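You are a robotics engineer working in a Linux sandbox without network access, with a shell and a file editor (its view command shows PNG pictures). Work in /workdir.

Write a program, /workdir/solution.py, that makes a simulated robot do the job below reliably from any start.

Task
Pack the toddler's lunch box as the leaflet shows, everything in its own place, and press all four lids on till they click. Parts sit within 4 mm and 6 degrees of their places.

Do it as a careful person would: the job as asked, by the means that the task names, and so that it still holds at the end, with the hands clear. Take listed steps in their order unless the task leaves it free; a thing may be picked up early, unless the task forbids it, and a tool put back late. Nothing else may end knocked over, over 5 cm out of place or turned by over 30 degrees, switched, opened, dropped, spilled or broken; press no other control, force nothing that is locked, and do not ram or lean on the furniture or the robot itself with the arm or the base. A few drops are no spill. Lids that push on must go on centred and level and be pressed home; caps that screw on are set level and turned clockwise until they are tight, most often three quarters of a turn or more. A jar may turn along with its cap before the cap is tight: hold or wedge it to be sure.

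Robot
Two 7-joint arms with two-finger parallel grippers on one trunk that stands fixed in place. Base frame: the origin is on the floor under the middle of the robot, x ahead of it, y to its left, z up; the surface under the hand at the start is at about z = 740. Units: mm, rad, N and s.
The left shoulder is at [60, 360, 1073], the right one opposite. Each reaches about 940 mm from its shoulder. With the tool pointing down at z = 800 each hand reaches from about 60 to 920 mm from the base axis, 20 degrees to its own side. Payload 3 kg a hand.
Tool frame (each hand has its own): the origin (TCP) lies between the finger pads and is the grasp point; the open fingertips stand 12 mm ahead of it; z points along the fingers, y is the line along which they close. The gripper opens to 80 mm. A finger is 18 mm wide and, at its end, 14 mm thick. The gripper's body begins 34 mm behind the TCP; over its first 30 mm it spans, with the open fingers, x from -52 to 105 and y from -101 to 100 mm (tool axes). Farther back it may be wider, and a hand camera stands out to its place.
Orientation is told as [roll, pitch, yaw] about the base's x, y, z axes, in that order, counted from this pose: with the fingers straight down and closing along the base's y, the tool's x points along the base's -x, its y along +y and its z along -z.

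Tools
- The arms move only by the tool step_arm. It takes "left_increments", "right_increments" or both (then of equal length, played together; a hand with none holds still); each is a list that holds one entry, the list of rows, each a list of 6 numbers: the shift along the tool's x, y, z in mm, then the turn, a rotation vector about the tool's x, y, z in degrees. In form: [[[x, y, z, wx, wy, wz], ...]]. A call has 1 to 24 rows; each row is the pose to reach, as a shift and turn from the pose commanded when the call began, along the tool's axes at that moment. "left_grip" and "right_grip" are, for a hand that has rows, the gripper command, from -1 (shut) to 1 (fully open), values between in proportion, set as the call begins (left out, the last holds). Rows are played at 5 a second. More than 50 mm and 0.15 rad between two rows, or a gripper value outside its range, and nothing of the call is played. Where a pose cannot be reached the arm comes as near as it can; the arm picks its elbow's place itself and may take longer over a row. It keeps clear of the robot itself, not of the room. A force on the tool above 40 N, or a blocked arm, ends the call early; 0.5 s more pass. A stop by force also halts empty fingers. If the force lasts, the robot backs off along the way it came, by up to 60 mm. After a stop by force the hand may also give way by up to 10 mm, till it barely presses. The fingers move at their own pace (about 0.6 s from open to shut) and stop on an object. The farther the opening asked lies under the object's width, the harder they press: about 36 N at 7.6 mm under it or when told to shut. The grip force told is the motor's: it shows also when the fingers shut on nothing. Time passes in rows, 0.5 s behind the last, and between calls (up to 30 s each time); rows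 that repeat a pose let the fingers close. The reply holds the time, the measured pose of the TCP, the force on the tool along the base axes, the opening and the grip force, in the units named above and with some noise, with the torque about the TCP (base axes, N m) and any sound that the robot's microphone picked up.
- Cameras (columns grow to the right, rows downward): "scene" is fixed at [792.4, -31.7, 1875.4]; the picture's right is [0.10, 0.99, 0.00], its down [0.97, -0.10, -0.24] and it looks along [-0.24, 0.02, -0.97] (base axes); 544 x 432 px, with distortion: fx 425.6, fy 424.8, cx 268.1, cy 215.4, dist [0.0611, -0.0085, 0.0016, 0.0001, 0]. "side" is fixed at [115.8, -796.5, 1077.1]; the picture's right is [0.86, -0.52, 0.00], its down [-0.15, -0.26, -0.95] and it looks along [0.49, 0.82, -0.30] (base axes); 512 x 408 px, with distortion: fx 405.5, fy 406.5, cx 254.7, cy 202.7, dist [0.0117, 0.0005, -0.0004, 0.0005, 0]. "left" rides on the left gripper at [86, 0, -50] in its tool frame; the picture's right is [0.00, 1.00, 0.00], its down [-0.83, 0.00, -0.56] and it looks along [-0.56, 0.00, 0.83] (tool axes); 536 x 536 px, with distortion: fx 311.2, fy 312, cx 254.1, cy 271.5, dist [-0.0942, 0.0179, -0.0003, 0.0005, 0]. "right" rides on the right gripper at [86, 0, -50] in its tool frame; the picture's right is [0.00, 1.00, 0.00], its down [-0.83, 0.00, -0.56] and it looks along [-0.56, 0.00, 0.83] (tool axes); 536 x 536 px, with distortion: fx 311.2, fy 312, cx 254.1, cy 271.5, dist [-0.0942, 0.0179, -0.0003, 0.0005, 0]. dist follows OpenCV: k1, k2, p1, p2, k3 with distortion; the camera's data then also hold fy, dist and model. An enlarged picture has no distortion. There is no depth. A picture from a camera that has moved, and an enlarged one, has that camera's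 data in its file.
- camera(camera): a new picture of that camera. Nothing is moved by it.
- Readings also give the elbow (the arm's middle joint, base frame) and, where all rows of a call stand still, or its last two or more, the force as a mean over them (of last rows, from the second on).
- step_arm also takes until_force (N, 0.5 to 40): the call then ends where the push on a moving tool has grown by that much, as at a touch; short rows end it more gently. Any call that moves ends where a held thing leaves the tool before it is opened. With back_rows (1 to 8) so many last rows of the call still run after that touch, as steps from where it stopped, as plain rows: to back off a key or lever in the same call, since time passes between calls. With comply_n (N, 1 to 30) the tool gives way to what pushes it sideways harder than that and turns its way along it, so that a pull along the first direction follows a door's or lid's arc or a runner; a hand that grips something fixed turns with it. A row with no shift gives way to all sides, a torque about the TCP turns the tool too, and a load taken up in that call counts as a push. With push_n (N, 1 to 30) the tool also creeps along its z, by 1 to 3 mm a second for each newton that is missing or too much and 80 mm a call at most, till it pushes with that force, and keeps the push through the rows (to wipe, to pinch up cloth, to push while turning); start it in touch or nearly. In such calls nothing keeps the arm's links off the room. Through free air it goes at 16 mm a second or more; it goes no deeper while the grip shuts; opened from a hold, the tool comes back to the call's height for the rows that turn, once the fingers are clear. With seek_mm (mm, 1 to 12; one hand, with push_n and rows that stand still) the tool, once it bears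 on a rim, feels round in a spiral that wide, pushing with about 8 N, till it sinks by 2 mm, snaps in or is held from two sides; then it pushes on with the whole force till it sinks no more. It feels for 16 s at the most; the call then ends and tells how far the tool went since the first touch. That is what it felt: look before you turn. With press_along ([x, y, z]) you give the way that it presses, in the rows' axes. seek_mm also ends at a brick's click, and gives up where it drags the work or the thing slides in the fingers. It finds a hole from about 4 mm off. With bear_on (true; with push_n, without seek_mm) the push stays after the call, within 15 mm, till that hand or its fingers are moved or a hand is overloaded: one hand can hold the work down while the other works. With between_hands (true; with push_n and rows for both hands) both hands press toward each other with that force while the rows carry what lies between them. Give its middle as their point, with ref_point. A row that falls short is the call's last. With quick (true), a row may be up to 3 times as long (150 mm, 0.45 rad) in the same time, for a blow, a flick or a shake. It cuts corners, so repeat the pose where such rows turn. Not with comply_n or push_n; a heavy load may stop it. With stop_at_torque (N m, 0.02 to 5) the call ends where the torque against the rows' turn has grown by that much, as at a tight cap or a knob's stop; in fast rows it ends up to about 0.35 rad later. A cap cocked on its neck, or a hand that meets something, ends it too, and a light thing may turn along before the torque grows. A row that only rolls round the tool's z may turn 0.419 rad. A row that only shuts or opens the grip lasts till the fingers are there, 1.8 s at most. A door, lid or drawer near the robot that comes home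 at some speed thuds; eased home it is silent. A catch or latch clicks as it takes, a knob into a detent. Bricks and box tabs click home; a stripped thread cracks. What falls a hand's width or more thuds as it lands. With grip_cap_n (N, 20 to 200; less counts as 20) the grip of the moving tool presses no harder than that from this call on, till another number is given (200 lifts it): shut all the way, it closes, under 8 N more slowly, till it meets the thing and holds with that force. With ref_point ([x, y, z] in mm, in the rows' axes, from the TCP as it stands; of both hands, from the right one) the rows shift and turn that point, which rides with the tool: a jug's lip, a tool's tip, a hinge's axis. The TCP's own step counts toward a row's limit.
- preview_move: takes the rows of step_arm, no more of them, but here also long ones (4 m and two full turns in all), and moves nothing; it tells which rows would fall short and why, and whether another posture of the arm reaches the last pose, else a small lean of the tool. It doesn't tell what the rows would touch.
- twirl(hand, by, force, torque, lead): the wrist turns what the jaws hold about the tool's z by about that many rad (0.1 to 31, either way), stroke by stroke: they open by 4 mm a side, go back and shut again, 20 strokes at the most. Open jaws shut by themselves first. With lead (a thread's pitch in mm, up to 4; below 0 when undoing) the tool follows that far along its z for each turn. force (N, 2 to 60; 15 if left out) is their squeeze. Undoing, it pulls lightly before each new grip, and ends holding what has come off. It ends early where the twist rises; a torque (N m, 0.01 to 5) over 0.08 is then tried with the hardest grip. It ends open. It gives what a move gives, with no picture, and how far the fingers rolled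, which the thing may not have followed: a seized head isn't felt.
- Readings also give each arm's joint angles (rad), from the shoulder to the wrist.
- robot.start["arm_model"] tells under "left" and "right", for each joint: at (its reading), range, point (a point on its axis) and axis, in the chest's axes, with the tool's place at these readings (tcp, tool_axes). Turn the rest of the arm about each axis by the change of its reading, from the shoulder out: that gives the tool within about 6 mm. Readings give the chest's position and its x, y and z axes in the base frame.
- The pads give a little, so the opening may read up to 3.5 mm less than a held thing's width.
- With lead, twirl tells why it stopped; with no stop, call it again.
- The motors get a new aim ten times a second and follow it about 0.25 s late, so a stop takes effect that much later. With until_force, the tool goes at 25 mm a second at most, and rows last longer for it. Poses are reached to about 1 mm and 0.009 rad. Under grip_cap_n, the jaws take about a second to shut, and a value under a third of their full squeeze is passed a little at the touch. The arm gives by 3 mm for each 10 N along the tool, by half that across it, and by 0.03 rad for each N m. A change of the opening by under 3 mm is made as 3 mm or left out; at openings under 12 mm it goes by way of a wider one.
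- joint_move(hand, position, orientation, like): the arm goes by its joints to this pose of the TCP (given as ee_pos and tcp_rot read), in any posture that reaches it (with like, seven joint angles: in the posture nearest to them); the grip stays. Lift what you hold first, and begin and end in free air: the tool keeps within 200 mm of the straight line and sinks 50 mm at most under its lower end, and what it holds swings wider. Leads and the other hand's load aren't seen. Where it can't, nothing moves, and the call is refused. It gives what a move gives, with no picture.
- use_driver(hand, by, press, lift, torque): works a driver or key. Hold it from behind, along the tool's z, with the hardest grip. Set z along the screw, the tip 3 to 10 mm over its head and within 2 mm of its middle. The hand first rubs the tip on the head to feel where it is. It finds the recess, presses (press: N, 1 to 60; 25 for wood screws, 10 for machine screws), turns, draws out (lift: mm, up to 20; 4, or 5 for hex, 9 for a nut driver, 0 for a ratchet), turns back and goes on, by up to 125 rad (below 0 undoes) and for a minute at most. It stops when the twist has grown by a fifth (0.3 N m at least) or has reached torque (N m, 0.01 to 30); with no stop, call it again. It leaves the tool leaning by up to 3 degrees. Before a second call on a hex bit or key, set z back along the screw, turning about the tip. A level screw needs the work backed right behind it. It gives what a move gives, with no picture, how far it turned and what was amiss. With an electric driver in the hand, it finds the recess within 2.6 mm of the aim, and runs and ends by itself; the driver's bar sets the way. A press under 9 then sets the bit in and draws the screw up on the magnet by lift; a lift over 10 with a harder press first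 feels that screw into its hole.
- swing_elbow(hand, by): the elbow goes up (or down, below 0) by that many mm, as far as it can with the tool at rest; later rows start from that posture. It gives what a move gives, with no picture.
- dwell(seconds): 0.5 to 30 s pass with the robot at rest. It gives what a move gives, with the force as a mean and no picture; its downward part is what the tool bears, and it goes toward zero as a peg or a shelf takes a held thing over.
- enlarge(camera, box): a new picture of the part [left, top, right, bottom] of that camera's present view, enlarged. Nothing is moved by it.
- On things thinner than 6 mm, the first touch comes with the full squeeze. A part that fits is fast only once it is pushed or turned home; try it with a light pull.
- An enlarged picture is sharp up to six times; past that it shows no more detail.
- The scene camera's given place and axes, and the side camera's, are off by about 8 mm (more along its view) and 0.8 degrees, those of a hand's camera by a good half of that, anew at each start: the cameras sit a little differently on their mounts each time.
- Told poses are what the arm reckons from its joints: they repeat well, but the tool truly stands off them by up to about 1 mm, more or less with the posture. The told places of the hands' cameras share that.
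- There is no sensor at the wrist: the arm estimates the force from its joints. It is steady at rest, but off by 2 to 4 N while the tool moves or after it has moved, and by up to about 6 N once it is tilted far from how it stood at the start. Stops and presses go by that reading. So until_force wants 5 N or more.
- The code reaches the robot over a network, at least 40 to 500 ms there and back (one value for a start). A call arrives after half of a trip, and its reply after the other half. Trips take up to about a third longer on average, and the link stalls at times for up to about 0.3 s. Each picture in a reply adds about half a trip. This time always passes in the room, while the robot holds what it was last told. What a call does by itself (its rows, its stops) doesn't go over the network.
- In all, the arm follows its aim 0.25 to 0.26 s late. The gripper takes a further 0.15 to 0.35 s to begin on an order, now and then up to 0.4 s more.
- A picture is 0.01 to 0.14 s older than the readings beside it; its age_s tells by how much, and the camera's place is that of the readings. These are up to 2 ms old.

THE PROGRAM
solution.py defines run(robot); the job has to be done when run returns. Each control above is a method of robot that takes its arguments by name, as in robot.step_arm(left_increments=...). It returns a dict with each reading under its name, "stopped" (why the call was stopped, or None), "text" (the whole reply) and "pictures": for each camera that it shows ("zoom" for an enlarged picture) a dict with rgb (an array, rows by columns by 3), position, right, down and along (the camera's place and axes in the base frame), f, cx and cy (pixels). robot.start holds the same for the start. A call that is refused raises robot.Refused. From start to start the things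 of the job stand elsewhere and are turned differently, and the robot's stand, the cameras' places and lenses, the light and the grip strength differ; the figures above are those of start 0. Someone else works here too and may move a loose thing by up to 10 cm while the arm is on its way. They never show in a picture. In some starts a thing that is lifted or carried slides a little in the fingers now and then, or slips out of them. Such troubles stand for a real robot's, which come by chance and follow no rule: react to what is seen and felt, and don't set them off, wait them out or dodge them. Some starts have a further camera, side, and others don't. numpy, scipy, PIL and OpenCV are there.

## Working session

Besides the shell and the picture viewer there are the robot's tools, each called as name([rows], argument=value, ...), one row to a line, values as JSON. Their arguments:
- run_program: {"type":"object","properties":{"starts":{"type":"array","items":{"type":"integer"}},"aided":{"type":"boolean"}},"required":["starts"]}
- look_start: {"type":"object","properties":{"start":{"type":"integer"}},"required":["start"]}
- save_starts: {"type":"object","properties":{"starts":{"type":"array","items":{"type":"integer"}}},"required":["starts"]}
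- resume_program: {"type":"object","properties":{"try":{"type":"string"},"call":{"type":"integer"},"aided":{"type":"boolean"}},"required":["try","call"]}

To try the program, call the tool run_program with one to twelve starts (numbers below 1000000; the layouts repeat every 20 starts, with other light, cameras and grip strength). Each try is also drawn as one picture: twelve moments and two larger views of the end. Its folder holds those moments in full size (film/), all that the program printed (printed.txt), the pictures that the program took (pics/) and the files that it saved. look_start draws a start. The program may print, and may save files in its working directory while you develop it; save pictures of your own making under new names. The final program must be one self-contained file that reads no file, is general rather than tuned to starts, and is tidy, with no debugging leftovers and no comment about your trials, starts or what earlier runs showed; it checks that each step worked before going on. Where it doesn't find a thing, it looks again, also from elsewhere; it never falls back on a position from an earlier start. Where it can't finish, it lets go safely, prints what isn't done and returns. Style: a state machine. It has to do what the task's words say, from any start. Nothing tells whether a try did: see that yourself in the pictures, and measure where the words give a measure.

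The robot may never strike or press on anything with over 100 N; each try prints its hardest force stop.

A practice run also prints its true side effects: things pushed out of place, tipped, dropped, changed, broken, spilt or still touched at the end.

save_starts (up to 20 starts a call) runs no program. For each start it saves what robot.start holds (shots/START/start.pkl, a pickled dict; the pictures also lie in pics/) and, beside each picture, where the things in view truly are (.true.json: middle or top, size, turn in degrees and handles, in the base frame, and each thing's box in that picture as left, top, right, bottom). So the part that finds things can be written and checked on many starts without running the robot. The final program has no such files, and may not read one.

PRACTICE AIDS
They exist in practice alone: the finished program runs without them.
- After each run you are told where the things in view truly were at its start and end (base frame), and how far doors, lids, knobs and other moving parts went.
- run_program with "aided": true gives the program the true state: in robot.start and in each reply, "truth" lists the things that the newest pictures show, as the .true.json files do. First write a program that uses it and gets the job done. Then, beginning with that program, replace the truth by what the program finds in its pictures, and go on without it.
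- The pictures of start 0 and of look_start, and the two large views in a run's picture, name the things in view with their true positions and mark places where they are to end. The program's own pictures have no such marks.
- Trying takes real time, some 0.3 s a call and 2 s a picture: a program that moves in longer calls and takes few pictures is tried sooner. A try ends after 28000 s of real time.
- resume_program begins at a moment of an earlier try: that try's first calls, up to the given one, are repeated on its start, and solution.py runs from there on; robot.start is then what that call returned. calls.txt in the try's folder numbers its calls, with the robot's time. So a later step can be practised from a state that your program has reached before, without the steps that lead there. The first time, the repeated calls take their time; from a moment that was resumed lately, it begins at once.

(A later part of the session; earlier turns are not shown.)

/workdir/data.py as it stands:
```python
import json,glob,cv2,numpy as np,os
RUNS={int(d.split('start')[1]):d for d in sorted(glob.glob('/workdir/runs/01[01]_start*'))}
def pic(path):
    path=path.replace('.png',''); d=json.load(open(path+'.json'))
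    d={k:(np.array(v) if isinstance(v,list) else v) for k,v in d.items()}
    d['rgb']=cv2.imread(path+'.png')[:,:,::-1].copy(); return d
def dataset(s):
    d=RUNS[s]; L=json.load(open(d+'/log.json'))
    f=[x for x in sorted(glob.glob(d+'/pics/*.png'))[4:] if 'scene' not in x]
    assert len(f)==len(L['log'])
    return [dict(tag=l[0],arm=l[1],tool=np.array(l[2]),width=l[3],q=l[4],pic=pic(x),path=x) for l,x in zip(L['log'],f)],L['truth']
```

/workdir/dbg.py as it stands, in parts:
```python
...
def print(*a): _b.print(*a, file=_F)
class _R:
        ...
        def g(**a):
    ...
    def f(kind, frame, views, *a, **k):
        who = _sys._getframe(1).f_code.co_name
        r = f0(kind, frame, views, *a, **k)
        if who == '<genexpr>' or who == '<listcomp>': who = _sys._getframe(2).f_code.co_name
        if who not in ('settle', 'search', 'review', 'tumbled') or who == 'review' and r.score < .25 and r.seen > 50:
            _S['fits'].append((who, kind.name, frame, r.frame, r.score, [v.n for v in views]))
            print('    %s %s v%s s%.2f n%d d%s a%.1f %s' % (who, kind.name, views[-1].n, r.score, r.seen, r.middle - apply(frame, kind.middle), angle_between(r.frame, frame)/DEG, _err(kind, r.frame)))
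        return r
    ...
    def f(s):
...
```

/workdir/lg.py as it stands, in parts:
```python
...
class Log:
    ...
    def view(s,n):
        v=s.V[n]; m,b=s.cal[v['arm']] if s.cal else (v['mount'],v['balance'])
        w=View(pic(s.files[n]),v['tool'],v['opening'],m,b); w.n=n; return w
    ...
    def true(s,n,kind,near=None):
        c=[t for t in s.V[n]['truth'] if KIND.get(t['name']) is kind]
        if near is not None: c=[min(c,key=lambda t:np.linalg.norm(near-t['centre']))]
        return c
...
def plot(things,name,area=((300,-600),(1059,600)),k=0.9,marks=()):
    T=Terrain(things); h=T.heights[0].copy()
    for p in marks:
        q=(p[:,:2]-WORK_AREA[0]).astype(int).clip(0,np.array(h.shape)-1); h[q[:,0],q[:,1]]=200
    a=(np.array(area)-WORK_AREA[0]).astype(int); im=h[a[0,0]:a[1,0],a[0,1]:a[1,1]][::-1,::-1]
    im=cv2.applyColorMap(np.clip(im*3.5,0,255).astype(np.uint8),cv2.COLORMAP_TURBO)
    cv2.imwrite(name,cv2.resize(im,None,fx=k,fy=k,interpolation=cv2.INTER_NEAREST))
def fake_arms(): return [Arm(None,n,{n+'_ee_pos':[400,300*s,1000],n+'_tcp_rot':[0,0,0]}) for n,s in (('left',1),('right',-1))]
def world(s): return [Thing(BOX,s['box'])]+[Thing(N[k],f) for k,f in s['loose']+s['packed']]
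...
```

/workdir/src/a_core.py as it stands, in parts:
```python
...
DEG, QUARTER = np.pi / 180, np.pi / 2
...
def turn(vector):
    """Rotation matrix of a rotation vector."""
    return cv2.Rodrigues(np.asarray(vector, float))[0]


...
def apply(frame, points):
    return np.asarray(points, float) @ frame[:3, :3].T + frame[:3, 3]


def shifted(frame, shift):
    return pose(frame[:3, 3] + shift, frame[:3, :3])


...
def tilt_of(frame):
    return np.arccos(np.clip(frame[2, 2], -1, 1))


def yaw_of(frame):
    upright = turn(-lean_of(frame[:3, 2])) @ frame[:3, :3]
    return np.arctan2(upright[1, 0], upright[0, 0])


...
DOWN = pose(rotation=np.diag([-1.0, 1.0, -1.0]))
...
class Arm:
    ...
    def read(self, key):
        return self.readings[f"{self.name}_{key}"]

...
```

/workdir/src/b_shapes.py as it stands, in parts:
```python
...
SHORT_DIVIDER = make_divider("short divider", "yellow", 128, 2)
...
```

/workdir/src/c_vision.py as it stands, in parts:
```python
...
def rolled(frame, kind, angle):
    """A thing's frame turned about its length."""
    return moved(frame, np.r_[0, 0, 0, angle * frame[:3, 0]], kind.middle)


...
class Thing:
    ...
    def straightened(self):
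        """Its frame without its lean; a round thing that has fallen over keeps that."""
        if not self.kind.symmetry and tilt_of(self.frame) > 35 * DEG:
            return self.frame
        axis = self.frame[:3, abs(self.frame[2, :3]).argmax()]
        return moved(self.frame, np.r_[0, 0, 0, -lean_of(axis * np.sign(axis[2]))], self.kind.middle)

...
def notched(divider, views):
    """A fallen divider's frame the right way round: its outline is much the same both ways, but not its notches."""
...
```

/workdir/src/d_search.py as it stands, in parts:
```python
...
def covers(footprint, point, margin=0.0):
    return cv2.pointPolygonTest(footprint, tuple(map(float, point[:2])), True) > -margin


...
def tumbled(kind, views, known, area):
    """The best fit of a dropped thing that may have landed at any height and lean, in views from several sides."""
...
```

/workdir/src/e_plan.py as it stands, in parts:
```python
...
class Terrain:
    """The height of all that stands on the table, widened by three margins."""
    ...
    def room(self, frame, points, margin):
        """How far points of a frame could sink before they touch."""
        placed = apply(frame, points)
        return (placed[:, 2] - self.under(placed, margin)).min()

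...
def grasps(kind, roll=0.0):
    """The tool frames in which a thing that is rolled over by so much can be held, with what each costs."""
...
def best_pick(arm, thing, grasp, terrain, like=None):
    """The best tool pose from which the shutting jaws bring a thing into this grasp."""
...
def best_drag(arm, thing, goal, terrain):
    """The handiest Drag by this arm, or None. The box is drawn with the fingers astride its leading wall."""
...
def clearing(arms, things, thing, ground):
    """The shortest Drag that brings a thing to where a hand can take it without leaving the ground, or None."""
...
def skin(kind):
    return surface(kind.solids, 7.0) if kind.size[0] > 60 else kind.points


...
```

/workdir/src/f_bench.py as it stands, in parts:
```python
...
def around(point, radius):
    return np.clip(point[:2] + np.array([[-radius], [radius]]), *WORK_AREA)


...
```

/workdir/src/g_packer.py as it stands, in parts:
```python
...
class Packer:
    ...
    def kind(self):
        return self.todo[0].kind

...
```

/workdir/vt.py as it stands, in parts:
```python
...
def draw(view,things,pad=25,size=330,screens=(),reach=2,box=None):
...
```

```bash
cd /workdir; for s in 163 165 166; do echo == $s; grep -A22 -m1 emulated runs/050_start$s/dbg.txt | cut -c1-190; done; for s in 162 164 167; do echo == $s; grep -A200 -m1 emulated runs/050_start$s/dbg.txt | grep -v '^    ' | cut -c1-190 | head -20; done
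```

```text
== 163
short divider: emulated drop 1 0.01 at [767.4 193.3 854.2]
RECOVER short divider #88 t198 cpu29 j3 0.2 0.3
  SEEK [(array([786.9, 193.4, 773.8]), 's0.98', True, 'err[-1.1  0.4 -0.2] y0.0 t0/0'), (array([626. , -71.5, 762. ]), 's0.95', True, 'err[-2.  -0.5 -0. ] y0.1 t0/0')] find
FIND short divider #98 t216 cpu31 j3 0.4 0.3
  plan left c2 at[786.9 193.4 773.8] pick t0 c1 o23 l0.0 g(-19,p0) place z770 fall0 
    relocate short divider v100 s0.99 n82 d[-0.1  0.1  0. ] a0.1 err[-1.2  0.5 -0.1] y-0.1 t0/0
    close_in short divider v102 s0.98 n82 d[-0.   0.1  0.1] a0.2 err[-1.2  0.6 -0.1] y-0.1 t0/0
    grasp #105 w3.4/35.6
    load_in_hand short divider v108 s0.99 n53 d[-0.2 -0.3  0.2] a0.2 err[-1.2 -0.3  0.1] y0.3 t0/0
    follow_box lunch box v108 s0.98 n134 d[ 0.5  0.4 -0.1] a0.0 err[-1.2  0.5 -0.7] y0.2 t0/0
    lower #112 d[ 0.9 -0.2  0. ] w3.4/36.3
     #117 l [626.7   4.7 791.8] F[ 1.1  0.5 -2.8] w0.0/27.9 row 10 (left hand): the force on the tool changed by as much as  
    follow_box lunch box v120 s1.00 n177 d[-0.3  0.1 -0.2] a0.2 err[-1.5 -0.4 -0.8] y0.0 t0/0
    measure short divider v120 s0.95 n79 d[0.2 0.1 0. ] a0.3 err[-2.3 -0.3  0. ] y0.2 t0/0
    CHECK off[0.2 0.1 0. ] TRUE-err[-1.  0.  0.] y0.0 t0/0
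FIND  #120 t260 cpu32 j3 0.0 0.3
The lunch box is packed and shut.
END #121 t265 cpu32
== 165
short divider: emulated drop 1 0.03 at [723.8 196.2 852.8]
RECOVER short divider #88 t186 cpu28 j3 0.2 0.2
  SEEK [(array([742. , 198.8, 773.9]), 's0.92', False, 'err[-2.  -0.2 -0.1] y0.3 t0/0'), (array([630.8, -20.1, 762. ]), 's0.95', True, 'err[ 1.8 -0.1 -0. ] y0.4 t0/0')] find
FIND short divider #98 t204 cpu29 j3 0.4 0.2
  plan left c2 at[742.  198.8 773.9] pick t0 c1 o23 l0.0 g(-19,p0) place z770 fall0 
    relocate short divider v100 s0.92 n68 d[ 0.3 -1.1 -8.6] a1.5 err[-1.6 -1.2 -8.7] y0.3 t1/0
    close_in short divider v102 s0.93 n67 d[ 0.3 -0.4  0.1] a0.1 err[-1.4 -1.6 -8.6] y0.3 t2/0
    grasp #105 w3.7/31.9
    load_in_hand short divider v108 s0.50 n46 d[2.4 1.  0.6] a0.3 err[ 3.4  1.  -8.2] y-0.3 t0/0
    load_in_hand short divider v108 s0.76 n44 d[-0.7 -0.2  7.3] a2.1 err[ 0.3 -0.2 -4.5] y-0.5 t2/0
    follow_box lunch box v108 s1.00 n142 d[ 0.4  0.1 -0.4] a0.0 err[-1.  -0.4 -1.1] y0.1 t0/0
    lower #112 d[ 0.3 -0.1 -2.9] w3.7/32.3
     #117 l [627.2  54.4 791.9] F[0.3 0.  1.7] w0.0/25.1 row 8 (left hand): the force on the tool changed by as much as w 
    follow_box lunch box v120 s1.00 n186 d[-1.5  0.1 -0.2] a0.2 err[-1.5 -0.3 -0.9] y0.4 t0/0
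    measure short divider v120 s0.96 n79 d[0.2 0.2 0. ] a0.6 err[-1.6 -0.2  0. ] y-0.2 t0/0
    CHECK off[0.2 0.1 0. ] TRUE-err[0. 0. 0.] y0.0 t0/0
FIND  #120 t244 cpu30 j3 0.0 0.2
The lunch box is packed and shut.
END #121 t249 cpu30
== 166
long divider: emulated drop 3 0.68 at [686.4  93.9 857.9]
RECOVER long divider #44 t125 cpu28 j3 0.3 0.2
    follow_box lunch box v52 s0.73 n230 d[ 0.7 -1.2 -0.2] a0.1 err[ 0.3 -1.6 -0.8] y-0.4 t0/0
  SEEK [(array([708.4,  97.8, 792.8]), 's0.66', True, 'err[ 1.4 -0.2 -0.2] y0.3 t19/19')] find
FIND long divider #54 t146 cpu31 j3 0.5 0.2
  plan left c21 at[708.4  97.8 792.8] pick t11 c4 o23 l0.0 g(-56,p8) place z770 fall0 
    relocate long divider v56 s0.70 n118 d[-0.3  0.   0. ] a0.1 err[ 1.1 -0.2 -0.2] y0.5 t19/19
    relocate long divider v56 s0.73 n119 d[-0.2  0.2  0. ] a2.0 err[ 1.2  0.  -0.2] y0.1 t19/19
    close_in long divider v58 s0.96 n119 d[ 0.5 -0.1  0. ] a0.2 err[ 1.7 -0.1 -0.2] y0.2 t19/19
    grasp #61 w3.5/35.5
    load_in_hand long divider v64 s0.83 n95 d[1.2 0.2 0.4] a0.1 err[ 1.  -0.1 -0. ] y-0.3 t0/0
    load_in_hand long divider v64 s0.86 n92 d[1.2 1.3 5. ] a0.8 err[1.1 1.  1.5] y-0.2 t1/0
    follow_box lunch box v64 s0.84 n201 d[ 0.4  1.3 -0. ] a0.2 err[ 0.7 -0.2 -0.7] y-0.2 t0/0
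    lower #68 d[ 0.3 -0.1 -0.3] w3.5/36.3
     #73 l [661.5  60.2 792.1] F[1.2 0.2 0.7] w0.0/27.9 row 9 (left hand): the force on the tool changed by as much as w 
    follow_box lunch box v76 s1.00 n150 d[ 0.  -0.1 -0.1] a0.2 err[ 0.7 -0.3 -0.7] y-0.4 t0/0
    measure long divider v76 s0.84 n93 d[0.7 0.7 0. ] a0.4 err[1.5 1.1 0. ] y-0.1 t0/0
    CHECK off[0.7 0.7 0. ] TRUE-err[0.  0.5 0. ] y0.0 t0/0
FIND short divider #76 t196 cpu32 j3 0.3 0.2
  plan left c8 at[767.9 340.  764. ] pick t0 c7 o18 l0.0 g(-19,p0) place z770 fall0 
    relocate short divider v78 s0.98 n81 d[-0.1  0.1  0. ] a0.1 err[0.8 0.1 0. ] y-0.0 t0/0
    close_in short divider v80 s0.96 n81 d[0.  0.1 0.1] a0.0 err[0.8 0.2 0.1] y-0.1 t0/0
    grasp #83 w3.5/36.0
== 162
short divider: emulated drop 1 0.48 at [701.   23.1 852.6]
RECOVER short divider #90 t238 cpu28 j3 0.0 0.1
  SEEK [(array([739.5,  30.9, 742.8]), 's0.87', True, 'err[1.5 0.9 0.8] y-0.5 t87/90'), (array([ 697.5, -138.1,  762. ]), 's0.93', True, 'err[ 1.5 -0.1 -0. ] y0.1 t0/0')] find
FIND short divider #100 t259 cpu30 j3 0.4 0.1
short divider: there is none that a hand can take
RECOVER short divider #100 t259 cpu31 j3 0.4 0.1
FIND short divider #100 t259 cpu31 j3 0.4 0.1
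short divider: there is none that a hand can take
RECOVER short divider #118 t304 cpu32 j3 0.3 0.4
FIND short divider #118 t304 cpu32 j3 0.3 0.4
short divider: there is none that a hand can take
RECOVER short divider #136 t346 cpu34 j3 0.4 0.2
FIND short divider #136 t346 cpu34 j3 0.4 0.2
short divider: there is none that a hand can take
RECOVER short divider #155 t390 cpu35 j3 0.3 0.1
FIND short divider #155 t390 cpu35 j3 0.3 0.1
short divider: there is none that a hand can take
RECOVER short divider #173 t432 cpu37 j3 0.4 0.3
FIND short divider #173 t432 cpu37 j3 0.4 0.3
short divider: there is none that a hand can take
== 164
short divider: emulated drop 1 0.35 at [675.3 158.2 853.9]
RECOVER short divider #88 t205 cpu29 j3 0.1 0.2
  SEEK [(array([714.7, 178.3, 749. ]), 's0.97', True, 'err[ 1.7 -0.7  0. ] y6.0 t93/91'), (array([626.6, -11.5, 762. ]), 's0.96', True, 'err[ 0.6 -0.5 -0. ] y-0.4 t0/0')] find
FIND short divider #98 t223 cpu31 j3 0.4 0.2
  plan left c67 at[714.7 178.3 749. ] pick t19 c35 o45 l4.0 g(55,p90) place z1081 fall0 VIA [ 540.    0. 1060.]
short divider: the jaws did not get hold of it
RECOVER short divider #110 t246 cpu32 j3 0.3 0.2
FIND short divider #112 t249 cpu32 j3 0.3 0.2
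  plan left c58 at[713.8 178.4 749.1] pick t19 c25 o50 l4.0 g(55,p90) place z1081 fall0 VIA [ 540.    0. 1060.]
short divider: the other hand did not get hold of it
RECOVER short divider #133 t292 cpu33 j3 0.8 0.3
short divider: the other hand did not get hold of it
RECOVER short divider #146 t319 cpu33 j3 0.8 0.3
short divider: the other hand did not get hold of it
RECOVER short divider #159 t347 cpu33 j3 0.8 0.3
short divider: the other hand did not get hold of it
RECOVER short divider #172 t374 cpu34 j3 0.8 0.3
short divider: the other hand did not get hold of it
RECOVER short divider #185 t401 cpu34 j3 0.8 0.3
short divider: the other hand did not get hold of it
== 167
short divider: emulated drop 1 0.57 at [701.1 147.2 853.6]
RECOVER short divider #88 t204 cpu28 j3 0.0 0.1
  SEEK [(array([768. , 195.5, 742.4]), 's0.97', True, 'err[0.  1.5 0.4] y-0.4 t89/90'), (array([686.8,  12.4, 762. ]), 's0.96', True, 'err[-0.2  1.4 -0. ] y0.8 t0/0')] find
FIND short divider #98 t222 cpu30 j3 0.4 0.1
short divider: there is none that a hand can take
RECOVER short divider #98 t222 cpu31 j3 0.4 0.1
FIND short divider #98 t222 cpu31 j3 0.4 0.1
short divider: there is none that a hand can take
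RECOVER short divider #116 t260 cpu32 j3 0.2 0.4
FIND short divider #116 t260 cpu32 j3 0.2 0.4
short divider: there is none that a hand can take
RECOVER short divider #134 t296 cpu33 j3 0.3 0.2
FIND short divider #134 t296 cpu33 j3 0.3 0.2
short divider: there is none that a hand can take
RECOVER short divider #153 t333 cpu35 j3 0.3 0.1
FIND short divider #153 t333 cpu35 j3 0.3 0.1
short divider: there is none that a hand can take
RECOVER short divider #171 t369 cpu36 j3 0.4 0.2
FIND short divider #171 t369 cpu36 j3 0.4 0.2
short divider: there is none that a hand can take
```

View /workdir/runs/050_start163/film.png

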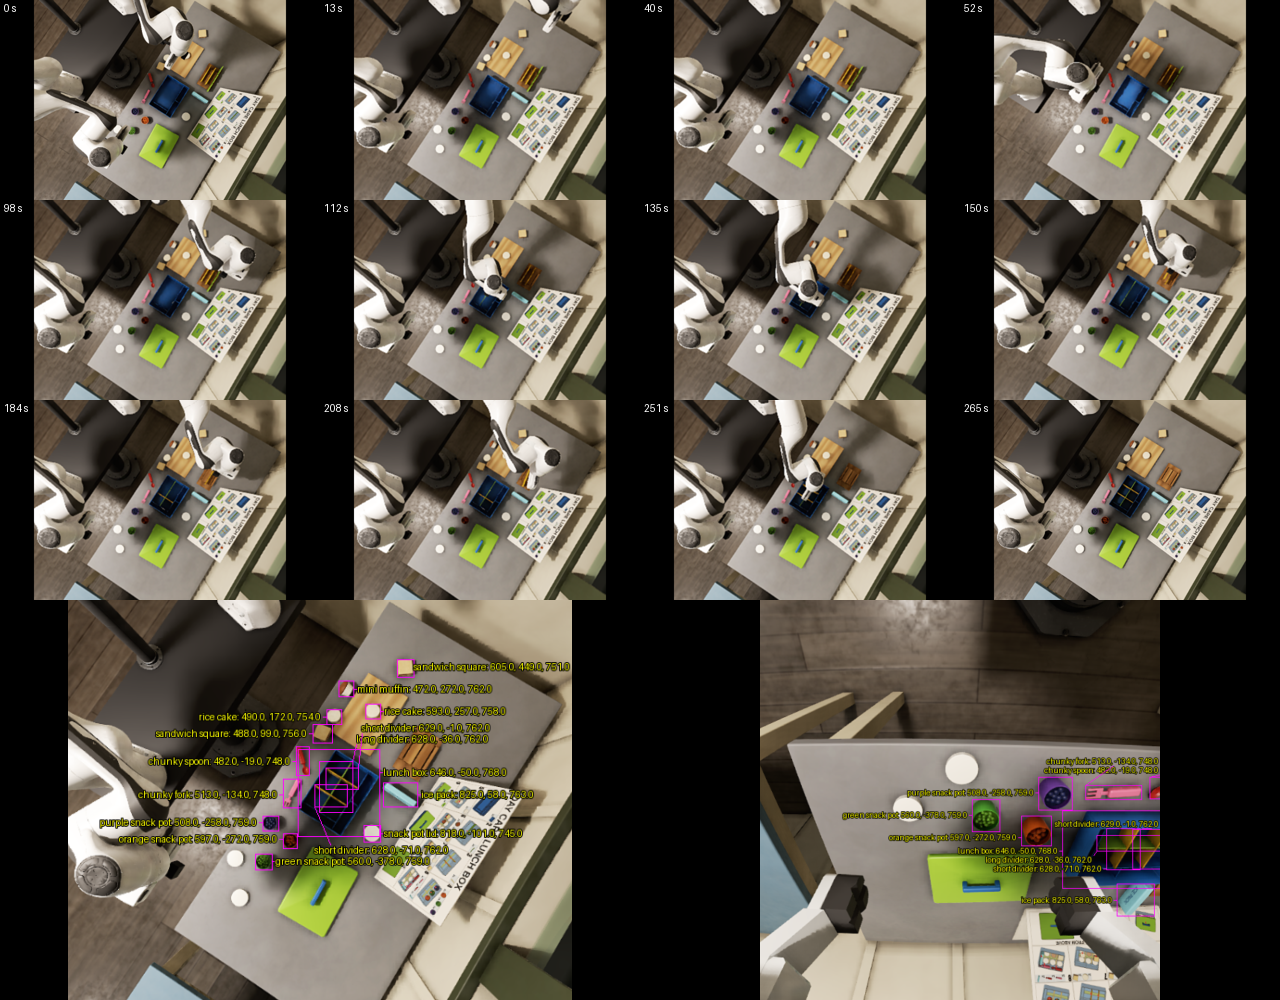

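```bash
cd /workdir; grep -A48 -m1 emulated runs/050_start164/dbg.txt | cut -c1-230; cat lg.py pc.py; sed -n 110,135p runs/050_start164/calls.txt | tr '\n' ';'
```

```text
short divider: emulated drop 1 0.35 at [675.3 158.2 853.9]
RECOVER short divider #88 t205 cpu29 j3 0.1 0.2
    follow_box lunch box v96 s0.97 n210 d[-0.4 -0.1 -0.2] a0.0 err[ 0.5 -0.6 -0.8] y-0.2 t0/0
  SEEK [(array([714.7, 178.3, 749. ]), 's0.97', True, 'err[ 1.7 -0.7  0. ] y6.0 t93/91'), (array([626.6, -11.5, 762. ]), 's0.96', True, 'err[ 0.6 -0.5 -0. ] y-0.4 t0/0')] find
FIND short divider #98 t223 cpu31 j3 0.4 0.2
  plan left c67 at[714.7 178.3 749. ] pick t19 c35 o45 l4.0 g(55,p90) place z1081 fall0 VIA [ 540.    0. 1060.]
    relocate short divider v100 s0.96 n82 d[-0.7  0.3 -0. ] a0.0 err[ 0.9 -0.4 -0. ] y6.0 t93/91
    relocate short divider v100 s0.96 n82 d[-0.8  0.3 -0. ] a1.0 err[ 0.9 -0.4 -0. ] y6.0 t92/91
    close_in short divider v102 s0.82 n82 d[-0.2 -0.2  0.1] a0.0 err[ 0.8 -0.6  0.1] y6.0 t93/91
     #104 l [676.9 218.4 771.4] F[ 2.3 -0.6  3.1] w49.8/0.0 row 4 (left hand): the force on the tool changed by as much as w 
     #105 l [676.9 218.2 771.3] F[ 2.1 -0.6  1.5] w49.7/0.0 row 4 (left hand): the force on the tool changed by as much as w 
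short divider: the jaws did not get hold of it
RECOVER short divider #110 t246 cpu32 j3 0.3 0.2
FIND short divider #112 t249 cpu32 j3 0.3 0.2
  plan left c58 at[713.8 178.4 749.1] pick t19 c25 o50 l4.0 g(55,p90) place z1081 fall0 VIA [ 540.    0. 1060.]
    relocate short divider v114 s0.95 n82 d[ 0.2 -1.3  0. ] a2.9 err[ 1.  -0.9  0.1] y5.9 t93/91
    relocate short divider v114 s0.95 n82 d[ 0.2 -1.3  0. ] a3.0 err[ 0.9 -0.9  0.1] y5.8 t92/91
    close_in short divider v116 s0.84 n82 d[-0.2  0.3 -0.1] a0.1 err[ 0.8 -0.6 -0.1] y5.9 t93/91
     #119 l [675.4 214.4 769.6] F[ 1.4 -0.1 -0.2] w49.7/0.0 row 3 (left hand): the force on the tool changed by as much as w 
    grasp #120 w34.7/30.2
    load_in_hand short divider v123 s0.33 n71 d[-0.2  0.2 -0.3] a0.1 err[0.6 0.2 0.2] y0.6 t50/49
    load_in_hand short divider v123 s0.28 n72 d[-2.8 -0.9  3.9] a2.3 err[-0.1 -0.8  2.1] y-1.4 t50/49
    load_in_hand short divider v123 s0.34 n71 d[-5.4 -0.6  6.1] a0.7 err[ 0.5 -0.5  0.5] y0.1 t50/49
    load_in_hand short divider v123 s0.34 n71 d[-11.   -5.6  12.6] a14.2 err[ 0.7 -0.2  0.1] y0.5 t50/49
    load_in_hand short divider v123 s0.20 n68 d[-5.1  0.2  6.3] a4.4 err[-10.6  -1.8  14.2] y-17.7 t50/49
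    load_in_hand short divider v123 s0.16 n82 d[ 0.1 -2.5  0.7] a1.8 err[ 20.   12.6 -21.4] y28.9 t50/49
    load_in_hand short divider v123 s0.25 n43 d[-1.1 -0.4  0.9] a1.5 err[-16.9  -0.6  20.9] y-27.9 t50/49
     #125 r [ 593.3  -84.1 1113.9] F[ 1.1 -1.1  2. ] w29.8/0.1  ['right hand out of reach, approached as far as the arm can: row 4 (row 4: the arm is stretched; short by 6.0 mm and 0.0 rad)']
     #131 r [ 593.7  -85.4 1113.8] F[ 0.4 -0.6  3.2] w55.9/0.0  ['right hand out of reach, approached as far as the arm can: row 1 (row 1: the arm is stretched; short by 11.0 mm and 0.0 rad)']
short divider: the other hand did not get hold of it
RECOVER short divider #133 t292 cpu33 j3 0.8 0.3
    load_in_hand short divider v135 s0.32 n72 d[-0.1  0.1 -0.6] a0.1 err[-0.3  0.5 -0.7] y0.3 t50/49
    load_in_hand short divider v135 s0.23 n69 d[-5.4 -1.3  5.7] a5.2 err[-3.6 -0.9  3.4] y-5.1 t50/49
    load_in_hand short divider v135 s0.26 n72 d[-6.3 -1.2  7.7] a2.7 err[-1.4 -0.8  1.6] y-2.3 t50/49
    load_in_hand short divider v135 s0.17 n77 d[-2.1 -0.9  2.5] a1.1 err[  8.6   4.9 -10.4] y13.0 t50/49
    load_in_hand short divider v135 s0.21 n67 d[-4.9  0.1  5.8] a4.0 err[-11.5  -1.7  13.2] y-17.9 t50/49
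    load_in_hand short divider v135 s0.16 n82 d[ 0.2 -2.5  0.6] a1.8 err[ 19.   13.  -21.9] y28.4 t50/49
    load_in_hand short divider v135 s0.23 n51 d[ 0.6 -1.1 -1.6] a4.7 err[-16.1  -1.2  18. ] y-25.2 t50/49
     #138 r [ 595.4  -93.3 1114.6] F[1.7 0.3 1.9] w30.0/0.1  ['right hand out of reach, approached as far as the arm can: row 3 (row 3: the arm is stretched; short by 8.0 mm and 0.0 rad)']
     #144 r [ 595.   -93.1 1114.1] F[1.8 1.6 1.6] w56.0/0.2  ['right hand out of reach, approached as far as the arm can: row 1 (row 1: the arm is stretched; short by 11.0 mm and 0.0 rad)']
short divider: the other hand did not get hold of it
RECOVER short divider #146 t319 cpu33 j3 0.8 0.3
    load_in_hand short divider v148 s0.31 n71 d[ 0.  -0.1 -0.6] a0.1 err[-0.3 -0.2  0.4] y-0.7 t50/50
    load_in_hand short divider v148 s0.23 n71 d[-3.9 -1.1  4.6] a3.4 err[-2.2 -1.1  3.3] y-4.2 t50/50
    load_in_hand short divider v148 s0.26 n72 d[-5.6 -0.9  7.3] a1.7 err[-0.8 -1.   2.2] y-2.3 t50/50
    load_in_hand short divider v148 s0.20 n74 d[-7.1 -4.   8.1] a8.4 err[ 3.4  1.3 -3.9] y4.7 t50/50
    load_in_hand short divider v148 s0.21 n68 d[-5.8  0.2  7.1] a5.5 err[-12.3  -2.   15.7] y-20.4 t50/50
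    load_in_hand short divider v148 s0.16 n82 d[-0.1 -2.2  0.9] a1.9 err[ 18.4  12.8 -20.8] y27.2 t50/50
    load_in_hand short divider v148 s0.26 n44 d[-1.1 -0.3  1.4] a1.2 err[-17.7  -0.7  22.1] y-29.7 t50/50
import glob,pickle,os,time,sys
exec(''.join(open(f).read() for f in sorted(glob.glob('/workdir/src/*.py'))))
from data import pic; from m import montage
np.set_printoptions(precision=1,suppress=True,linewidth=200)
_s=open('/workdir/vt.py').read(); exec(_s[_s.index('def draw'):_s.index('def boxtruth')]); exec(_s[_s.index('KIND={'):_s.index('def standing')])
N={k.name:k for k in KINDS}
class Log:
    def __init__(s,d):
        s.d=glob.glob('/workdir/runs/'+d+'*')[0]; z=pickle.load(open(s.d+'/log.pkl','rb'))
        s.V={v['n']:v for v in z['views']}; s.fits=z['fits']; s.snaps=z['snaps']; s.cal=None
        if s.snaps: s.cal=dict(zip(('left','right'),s.snaps[min(s.snaps)]['arms']))
        f=sorted(glob.glob(s.d+'/pics/*.png'),key=lambda x:int(os.path.basename(x).split('_')[0])); f=[x for x in f if not os.path.basename(x).startswith('000')]
        f=[x for x in f if 'zoom' not in x]; s.files=dict(zip(sorted(s.V),f[-len(s.V):])); s.Z=sorted(z.get('zooms') or {})
    def view(s,n):
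        v=s.V[n]; m,b=s.cal[v['arm']] if s.cal else (v['mount'],v['balance'])
        w=View(pic(s.files[n]),v['tool'],v['opening'],m,b); w.n=n; return w
    def things(s,n): return [Thing(N[k],f) for k,f,p in s.V[n]['things']]
    def true(s,n,kind,near=None):
        c=[t for t in s.V[n]['truth'] if KIND.get(t['name']) is kind]
        if near is not None: c=[min(c,key=lambda t:np.linalg.norm(near-t['centre']))]
        return c
    def survey(s): return [s.view(n) for n,v in s.V.items() if v['state']=='survey']
def plot(things,name,area=((300,-600),(1059,600)),k=0.9,marks=()):
    T=Terrain(things); h=T.heights[0].copy()
    for p in marks:
        q=(p[:,:2]-WORK_AREA[0]).astype(int).clip(0,np.array(h.shape)-1); h[q[:,0],q[:,1]]=200
    a=(np.array(area)-WORK_AREA[0]).astype(int); im=h[a[0,0]:a[1,0],a[0,1]:a[1,1]][::-1,::-1]
    im=cv2.applyColorMap(np.clip(im*3.5,0,255).astype(np.uint8),cv2.COLORMAP_TURBO)
    cv2.imwrite(name,cv2.resize(im,None,fx=k,fy=k,interpolation=cv2.INTER_NEAREST))
def fake_arms(): return [Arm(None,n,{n+'_ee_pos':[400,300*s,1000],n+'_tcp_rot':[0,0,0]}) for n,s in (('left',1),('right',-1))]
def world(s): return [Thing(BOX,s['box'])]+[Thing(N[k],f) for k,f in s['loose']+s['packed']]
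def zoom(L,n):
    z=pickle.load(open(L.d+'/log.pkl','rb'))['zooms']; v=L.V[n-1]; m,b=(v['mount'],v['balance'])
    return View(z[n],v['tool'],v['opening'],m,b)
"""pc.py RUNDIR: picture name -> call number"""
import sys,glob
def pc(d):
    d=glob.glob('/workdir/runs/'+d+'*')[0]
    calls=[int(l.split()[0]) for l in open(d+'/calls.txt') if l.split()[3] in('camera','enlarge')]
    pics=[p for p in sorted(glob.glob(d+'/pics/*.png')) if '/000_' not in p]
    return dict(zip(calls,pics))
if __name__=='__main__':
    print(' '.join('%d=%s'%(c,p.split('/')[-1][:-4]) for c,p in pc(sys.argv[1]).items() if int(sys.argv[2])<=c<=int(sys.argv[3])))
110 245.6 s dwell;111 247.4 s step_arm;112 249.4 s step_arm;113 251.8 s step_arm;114 252.0 s camera;115 254.2 s step_arm;116 254.4 s camera;117 255.8 s step_arm;118 257.3 s step_arm;119 258.8 s step_arm;120 260.7 s step_arm;121 263.4 s step_arm;122 267.6 s step_arm;123 267.8 s camera;124 274.8 s step_arm;125 276.7 s step_arm;126 278.1 s dwell;127 279.3 s dwell;128 280.6 s dwell;129 281.9 s dwell;130 283.6 s step_arm;131 284.5 s step_arm;132 291.1 s step_arm;133 292.1 s step_arm;134 294.3 s step_arm;135 294.6 s camera;
```

View /workdir/runs/050_start164/film.png

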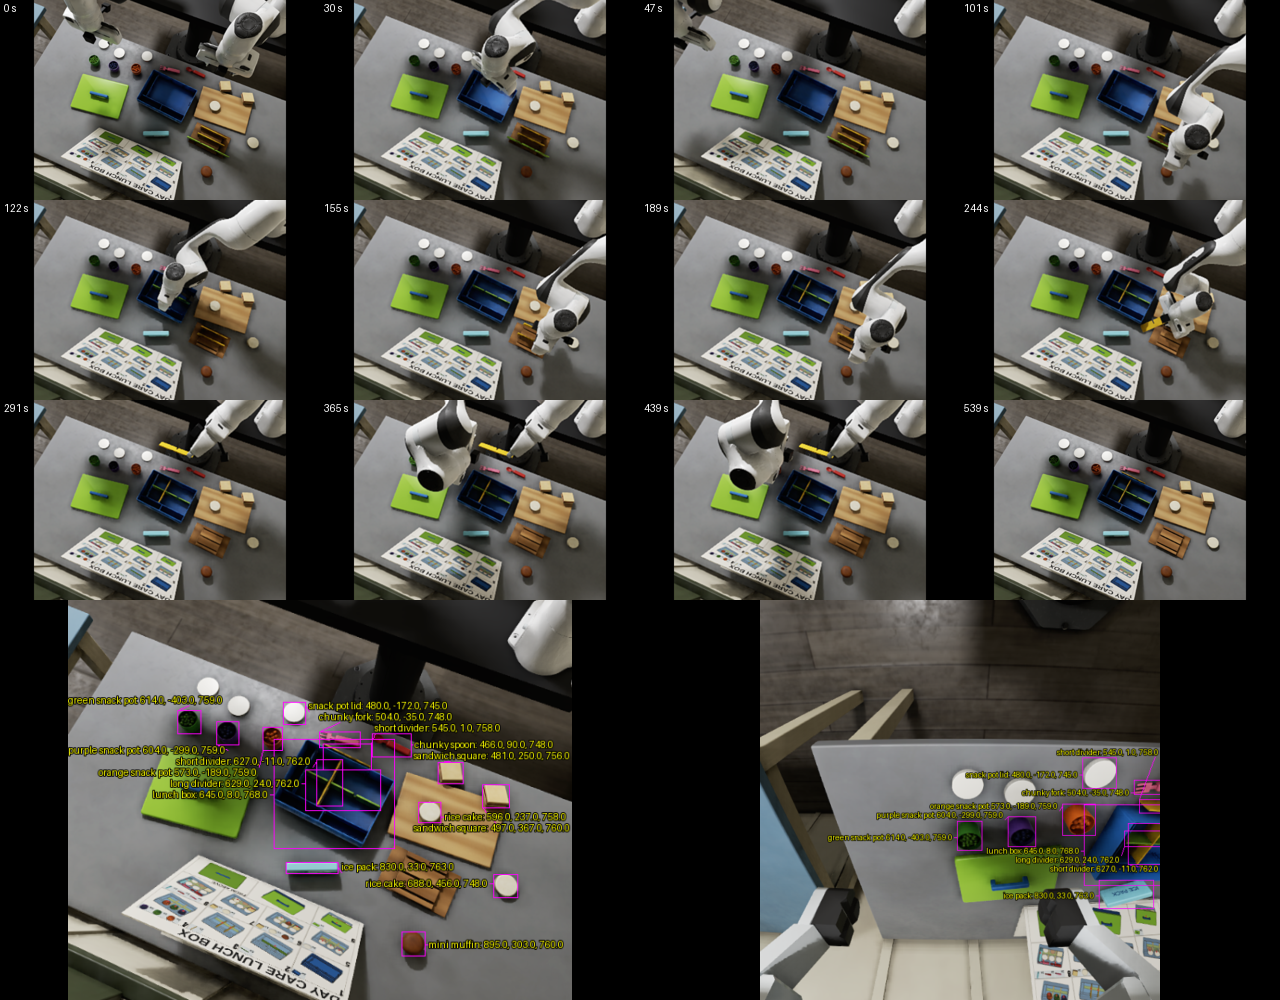

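```bash
cd /workdir; cat > a1.py <<'EOF'
from lg import *
L=Log('050_start164'); ims=[]
for n in (116,123):
    v=L.view(n); f=[x for x in L.fits if x[5]==[n]][0]
    ims.append(cv2.resize(draw(v,[Thing(SHORT_DIVIDER,f[3])]),(500,500)) if False else None)
import inspect; print(open('vt.py').read().split('def draw')[1].split('def boxtruth')[0]); print(open('m.py').read())
for d,n in (('050_start162',100),('050_start167',98)):
    L=Log(d); W=world(L.snaps[n]); t=[t for t in W if t.kind is SHORT_DIVIDER and t.overturned][0]; t.perched=True
    arms=fake_arms(); ground=cv2.convexHull(np.vstack([x.footprint for x in world(L.snaps[min(L.snaps)])]))
    foot=rolled(t.frame,t.kind,-t.roll); print(d,t.middle,t.roll,tilt_of(foot)/DEG,clearing(arms,W,t,ground))
    T=Terrain([o for o in W if o is not t]); print('room',T.room(t.frame,skin(t.kind),0))
    plain=[g for g,_ in grasps(t.kind,t.roll) if tilt_of(t.straightened@g@DOWN)<25*DEG]; print(len(plain))
    for dist,head in product((40,80,140),(0,180)):
        fr=shifted(t.frame,turn((0,0,yaw_of(foot)+head*DEG))[:,0]*dist)
        print(dist,head,apply(fr,t.kind.middle),covers(ground,apply(fr,t.kind.middle),-12),'%.1f'%T.room(fr,skin(t.kind),0),min(best_pick(a,Thing(t.kind,fr),g,T).cost for a in arms for g in plain),[best_drag(a,t,fr,T) is not None for a in arms])
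    plot(W,'/workdir/%s.png'%('a' if n==100 else 'b'),((400,-300),(1000,450)),0.7)
a,b=cv2.imread('a.png'),cv2.imread('b.png'); c=cv2.resize(cv2.imread(Log('050_start164').files[123]),(a.shape[0],)*2); cv2.imwrite('c.png',np.hstack([a,b,c]))
EOF
python a1.py
```

```text
(view,things,pad=25,size=330,screens=(),reach=2,box=None):
    K=4; pts=[]
    for t in things: pts.append(view.project(apply(t.frame,t.kind.points))[0])
    pts=np.vstack(pts).clip(0,535); c=(pts.min(0)+pts.max(0))/2; h=np.ptp(pts,axis=0).max()/2*1.15+6
    if box is not None: c,h=np.array(box[:2]),box[2]
    k=size/(2*h); M=np.array([[k,0,size/2-k*c[0]],[0,k,size/2-k*c[1]]])
    im=cv2.warpAffine(view.raw[:,:,::-1].copy(),M,(size,size),flags=cv2.INTER_CUBIC)
    for t in things:
        e=match(t.kind,t.frame,view,reach,screens)
        if not len(e): continue
        uv=view.project(apply(t.frame,e[:,:3]))[0]@M[:,:2].T+M[:,2]
        for u,r in zip(uv,e):
            good=abs(r[9])<max(1/r[7],1.2) and r[8]>.5
            cv2.circle(im,tuple((u*16).round().astype(int)),14,(0,255,0) if good else (255,0,255),-1,cv2.LINE_AA,4)
    cv2.putText(im,' '.join('%.2f'%t.score for t in things),(3,14),0,.5,(0,255,255),1)
    return im

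import sys,cv2,numpy as np
def montage(files,out,cols=3,scale=1.0):
    ims=[cv2.imread(f) if isinstance(f,str) else f for f in files]
    h=max(i.shape[0] for i in ims); w=max(i.shape[1] for i in ims)
    rows=(len(ims)+cols-1)//cols
    M=np.zeros((rows*h,cols*w,3),np.uint8)
    for k,i in enumerate(ims):
        r,c=divmod(k,cols); M[r*h:r*h+i.shape[0],c*w:c*w+i.shape[1]]=i
    if scale!=1: M=cv2.resize(M,None,fx=scale,fy=scale,interpolation=cv2.INTER_AREA if scale<1 else cv2.INTER_CUBIC)
    cv2.imwrite(out,M)
if __name__=='__main__':
    montage(sys.argv[4:],sys.argv[1],int(sys.argv[2]),float(sys.argv[3]))
Traceback (most recent call last):
  File "/workdir/a1.py", line 8, in <module>
    L=Log(d); W=world(L.snaps[n]); t=[t for t in W if t.kind is SHORT_DIVIDER and t.overturned][0]; t.perched=True
                                     ~~~~~~~~~~~~~~~~~~~~~~~~~~~~~~~~~~~~~~~~~~~~~~~~~~~~~~~~~~^^^
IndexError: list index out of range
```

View /workdir/c.png

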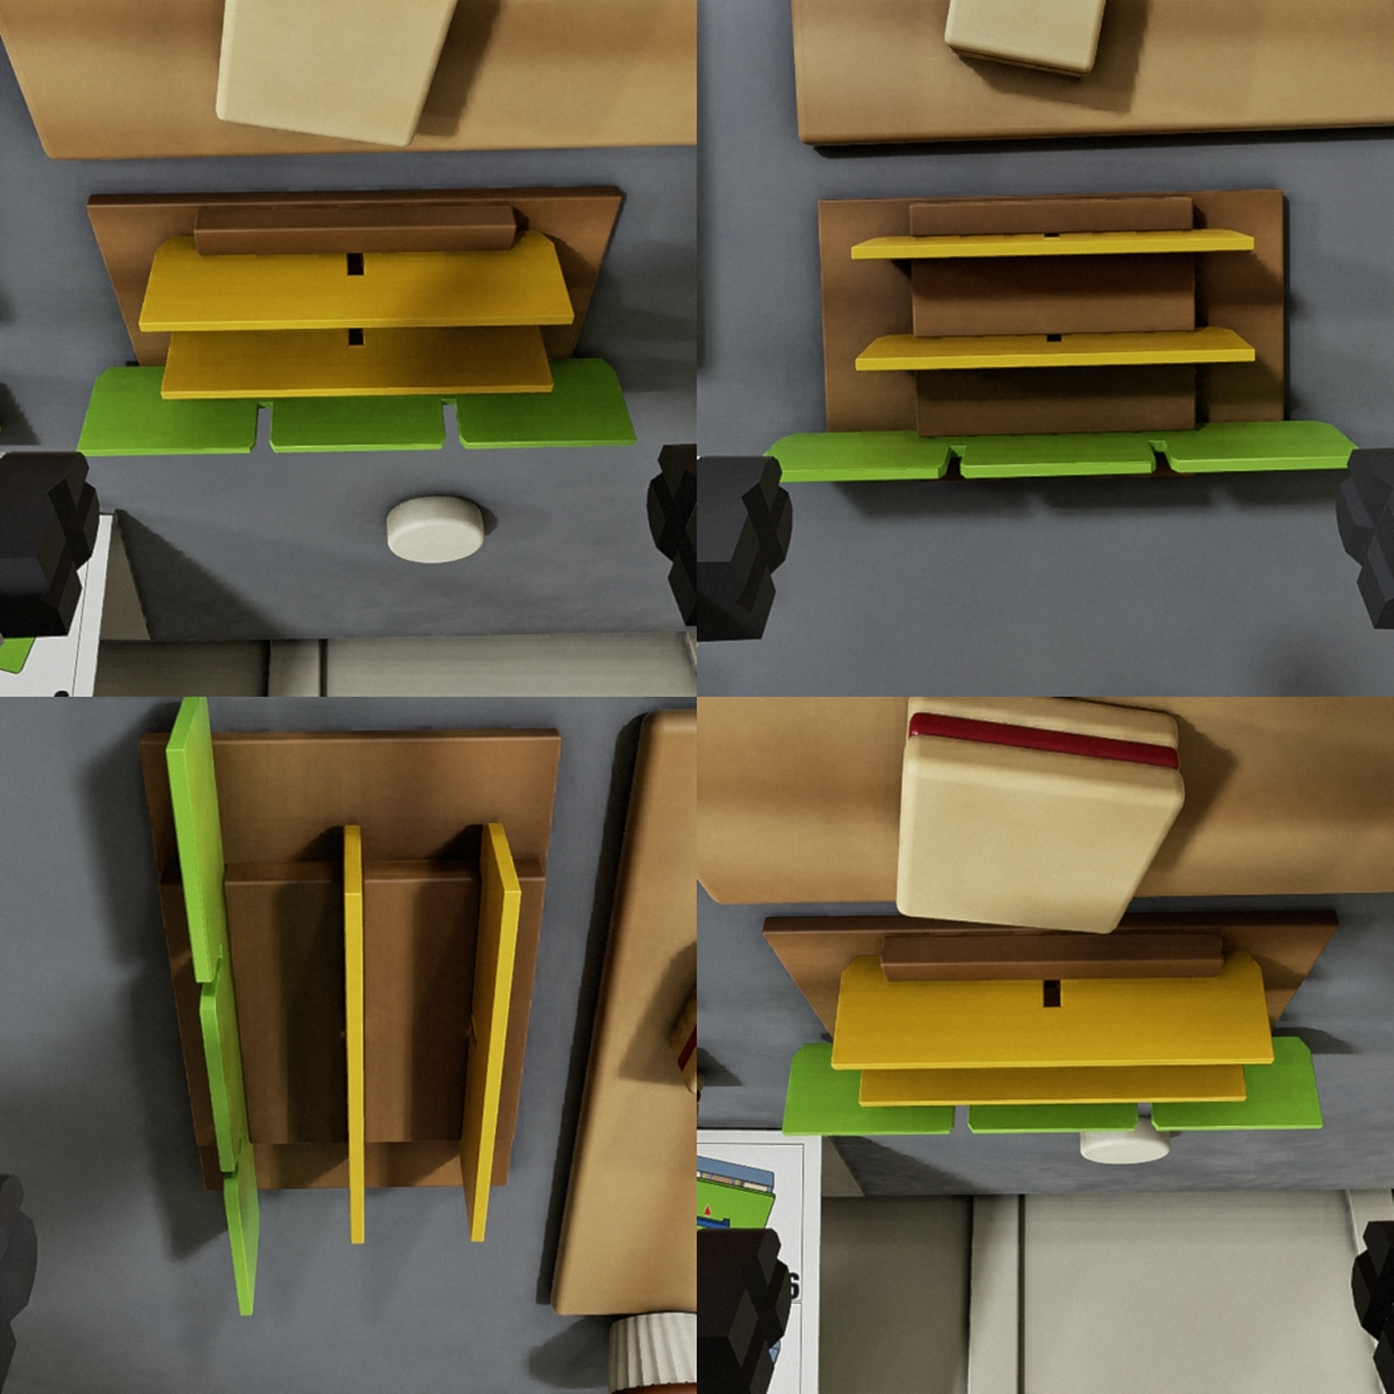

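```bash
cd /workdir; cat > a1.py <<'EOF'
from lg import *
def case(d,n):
    L=Log(d); W=world(L.snaps[n]); ns=[k for k in sorted(L.V) if k<=n][-3:]; vs=[L.view(k) for k in ns]
    tr=[t for t in L.true(ns[-1],SHORT_DIVIDER) if t['tilt']>30][0]
    t=tumbled(SHORT_DIVIDER,vs,W,around(np.array(tr['centre']),170)); t.frame=notched(t,vs)
    return L,W+[t],t,cv2.convexHull(np.vstack([x.footprint for x in world(L.snaps[min(L.snaps)])]))
if __name__=='__main__':
  for d,n in (('050_start162',100),('050_start167',98)):
    L,W,t,ground=case(d,n); arms=fake_arms(); pickle.dump(([(x.kind.name,x.frame) for x in W],ground),open('case_%s.pkl'%d[-3:],'wb'))
    foot=rolled(t.frame,t.kind,-t.roll); print(d,t.middle,t.roll,tilt_of(foot)/DEG,clearing(arms,W,t,ground))
    T=Terrain([o for o in W if o is not t]); print('room',T.room(t.frame,skin(t.kind),0))
    plain=[g for g,_ in grasps(t.kind,t.roll) if tilt_of(t.straightened@g@DOWN)<25*DEG]; print(len(plain))
    for dist,head in product((40,80,140),(0,180)):
        fr=shifted(t.frame,turn((0,0,yaw_of(foot)+head*DEG))[:,0]*dist)
        print(dist,head,apply(fr,t.kind.middle),covers(ground,apply(fr,t.kind.middle),-12),'%.1f'%T.room(fr,skin(t.kind),0),min(best_pick(a,Thing(t.kind,fr),g,T).cost for a in arms for g in plain),[best_drag(a,t,fr,T) is not None for a in arms])
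    plot(W,'/workdir/%s.png'%('a' if n==100 else 'b'),((400,-300),(1000,450)),0.6)
  a,b=cv2.imread('a.png'),cv2.imread('b.png'); c=cv2.resize(cv2.imread(Log('050_start164').files[123]),(a.shape[0],)*2); cv2.imwrite('c.png',np.hstack([a,b,c]))
EOF
rm c.png; python a1.py
```

```text
050_start162 [739.5  30.9 742.8] 1.5707963267948966 2.8069506694985025 None
room 0.07299441714951627
28
40 0 [699.5  31.2 742.8] True 0.1 inf [False, False]
40 180 [779.5  30.7 742.8] True 0.1 inf [False, False]
80 0 [659.5  31.5 742.8] True 0.1 inf [False, False]
80 180 [819.5  30.4 742.8] True 0.1 inf [False, False]
140 0 [599.5  31.8 742.8] True 0.1 7.097208634946007 [False, False]
140 180 [879.5  30.  742.8] True -100.8 inf [False, False]
050_start167 [768.  195.5 742.4] 1.5707963267948966 1.3527008796055573 None
room 0.07754868963127137
28
40 0 [807.6 201.7 742.4] True 0.1 inf [False, False]
40 180 [728.5 189.4 742.4] True 0.1 inf [False, False]
80 0 [847.1 207.8 742.4] True 0.1 17.947478180602058 [False, False]
80 180 [689.  183.3 742.4] True 0.1 inf [False, False]
140 0 [906.4 217.  742.4] True -21.1 inf [False, False]
140 180 [629.7 174.1 742.4] True 0.1 19.19907900174875 [False, False]
```

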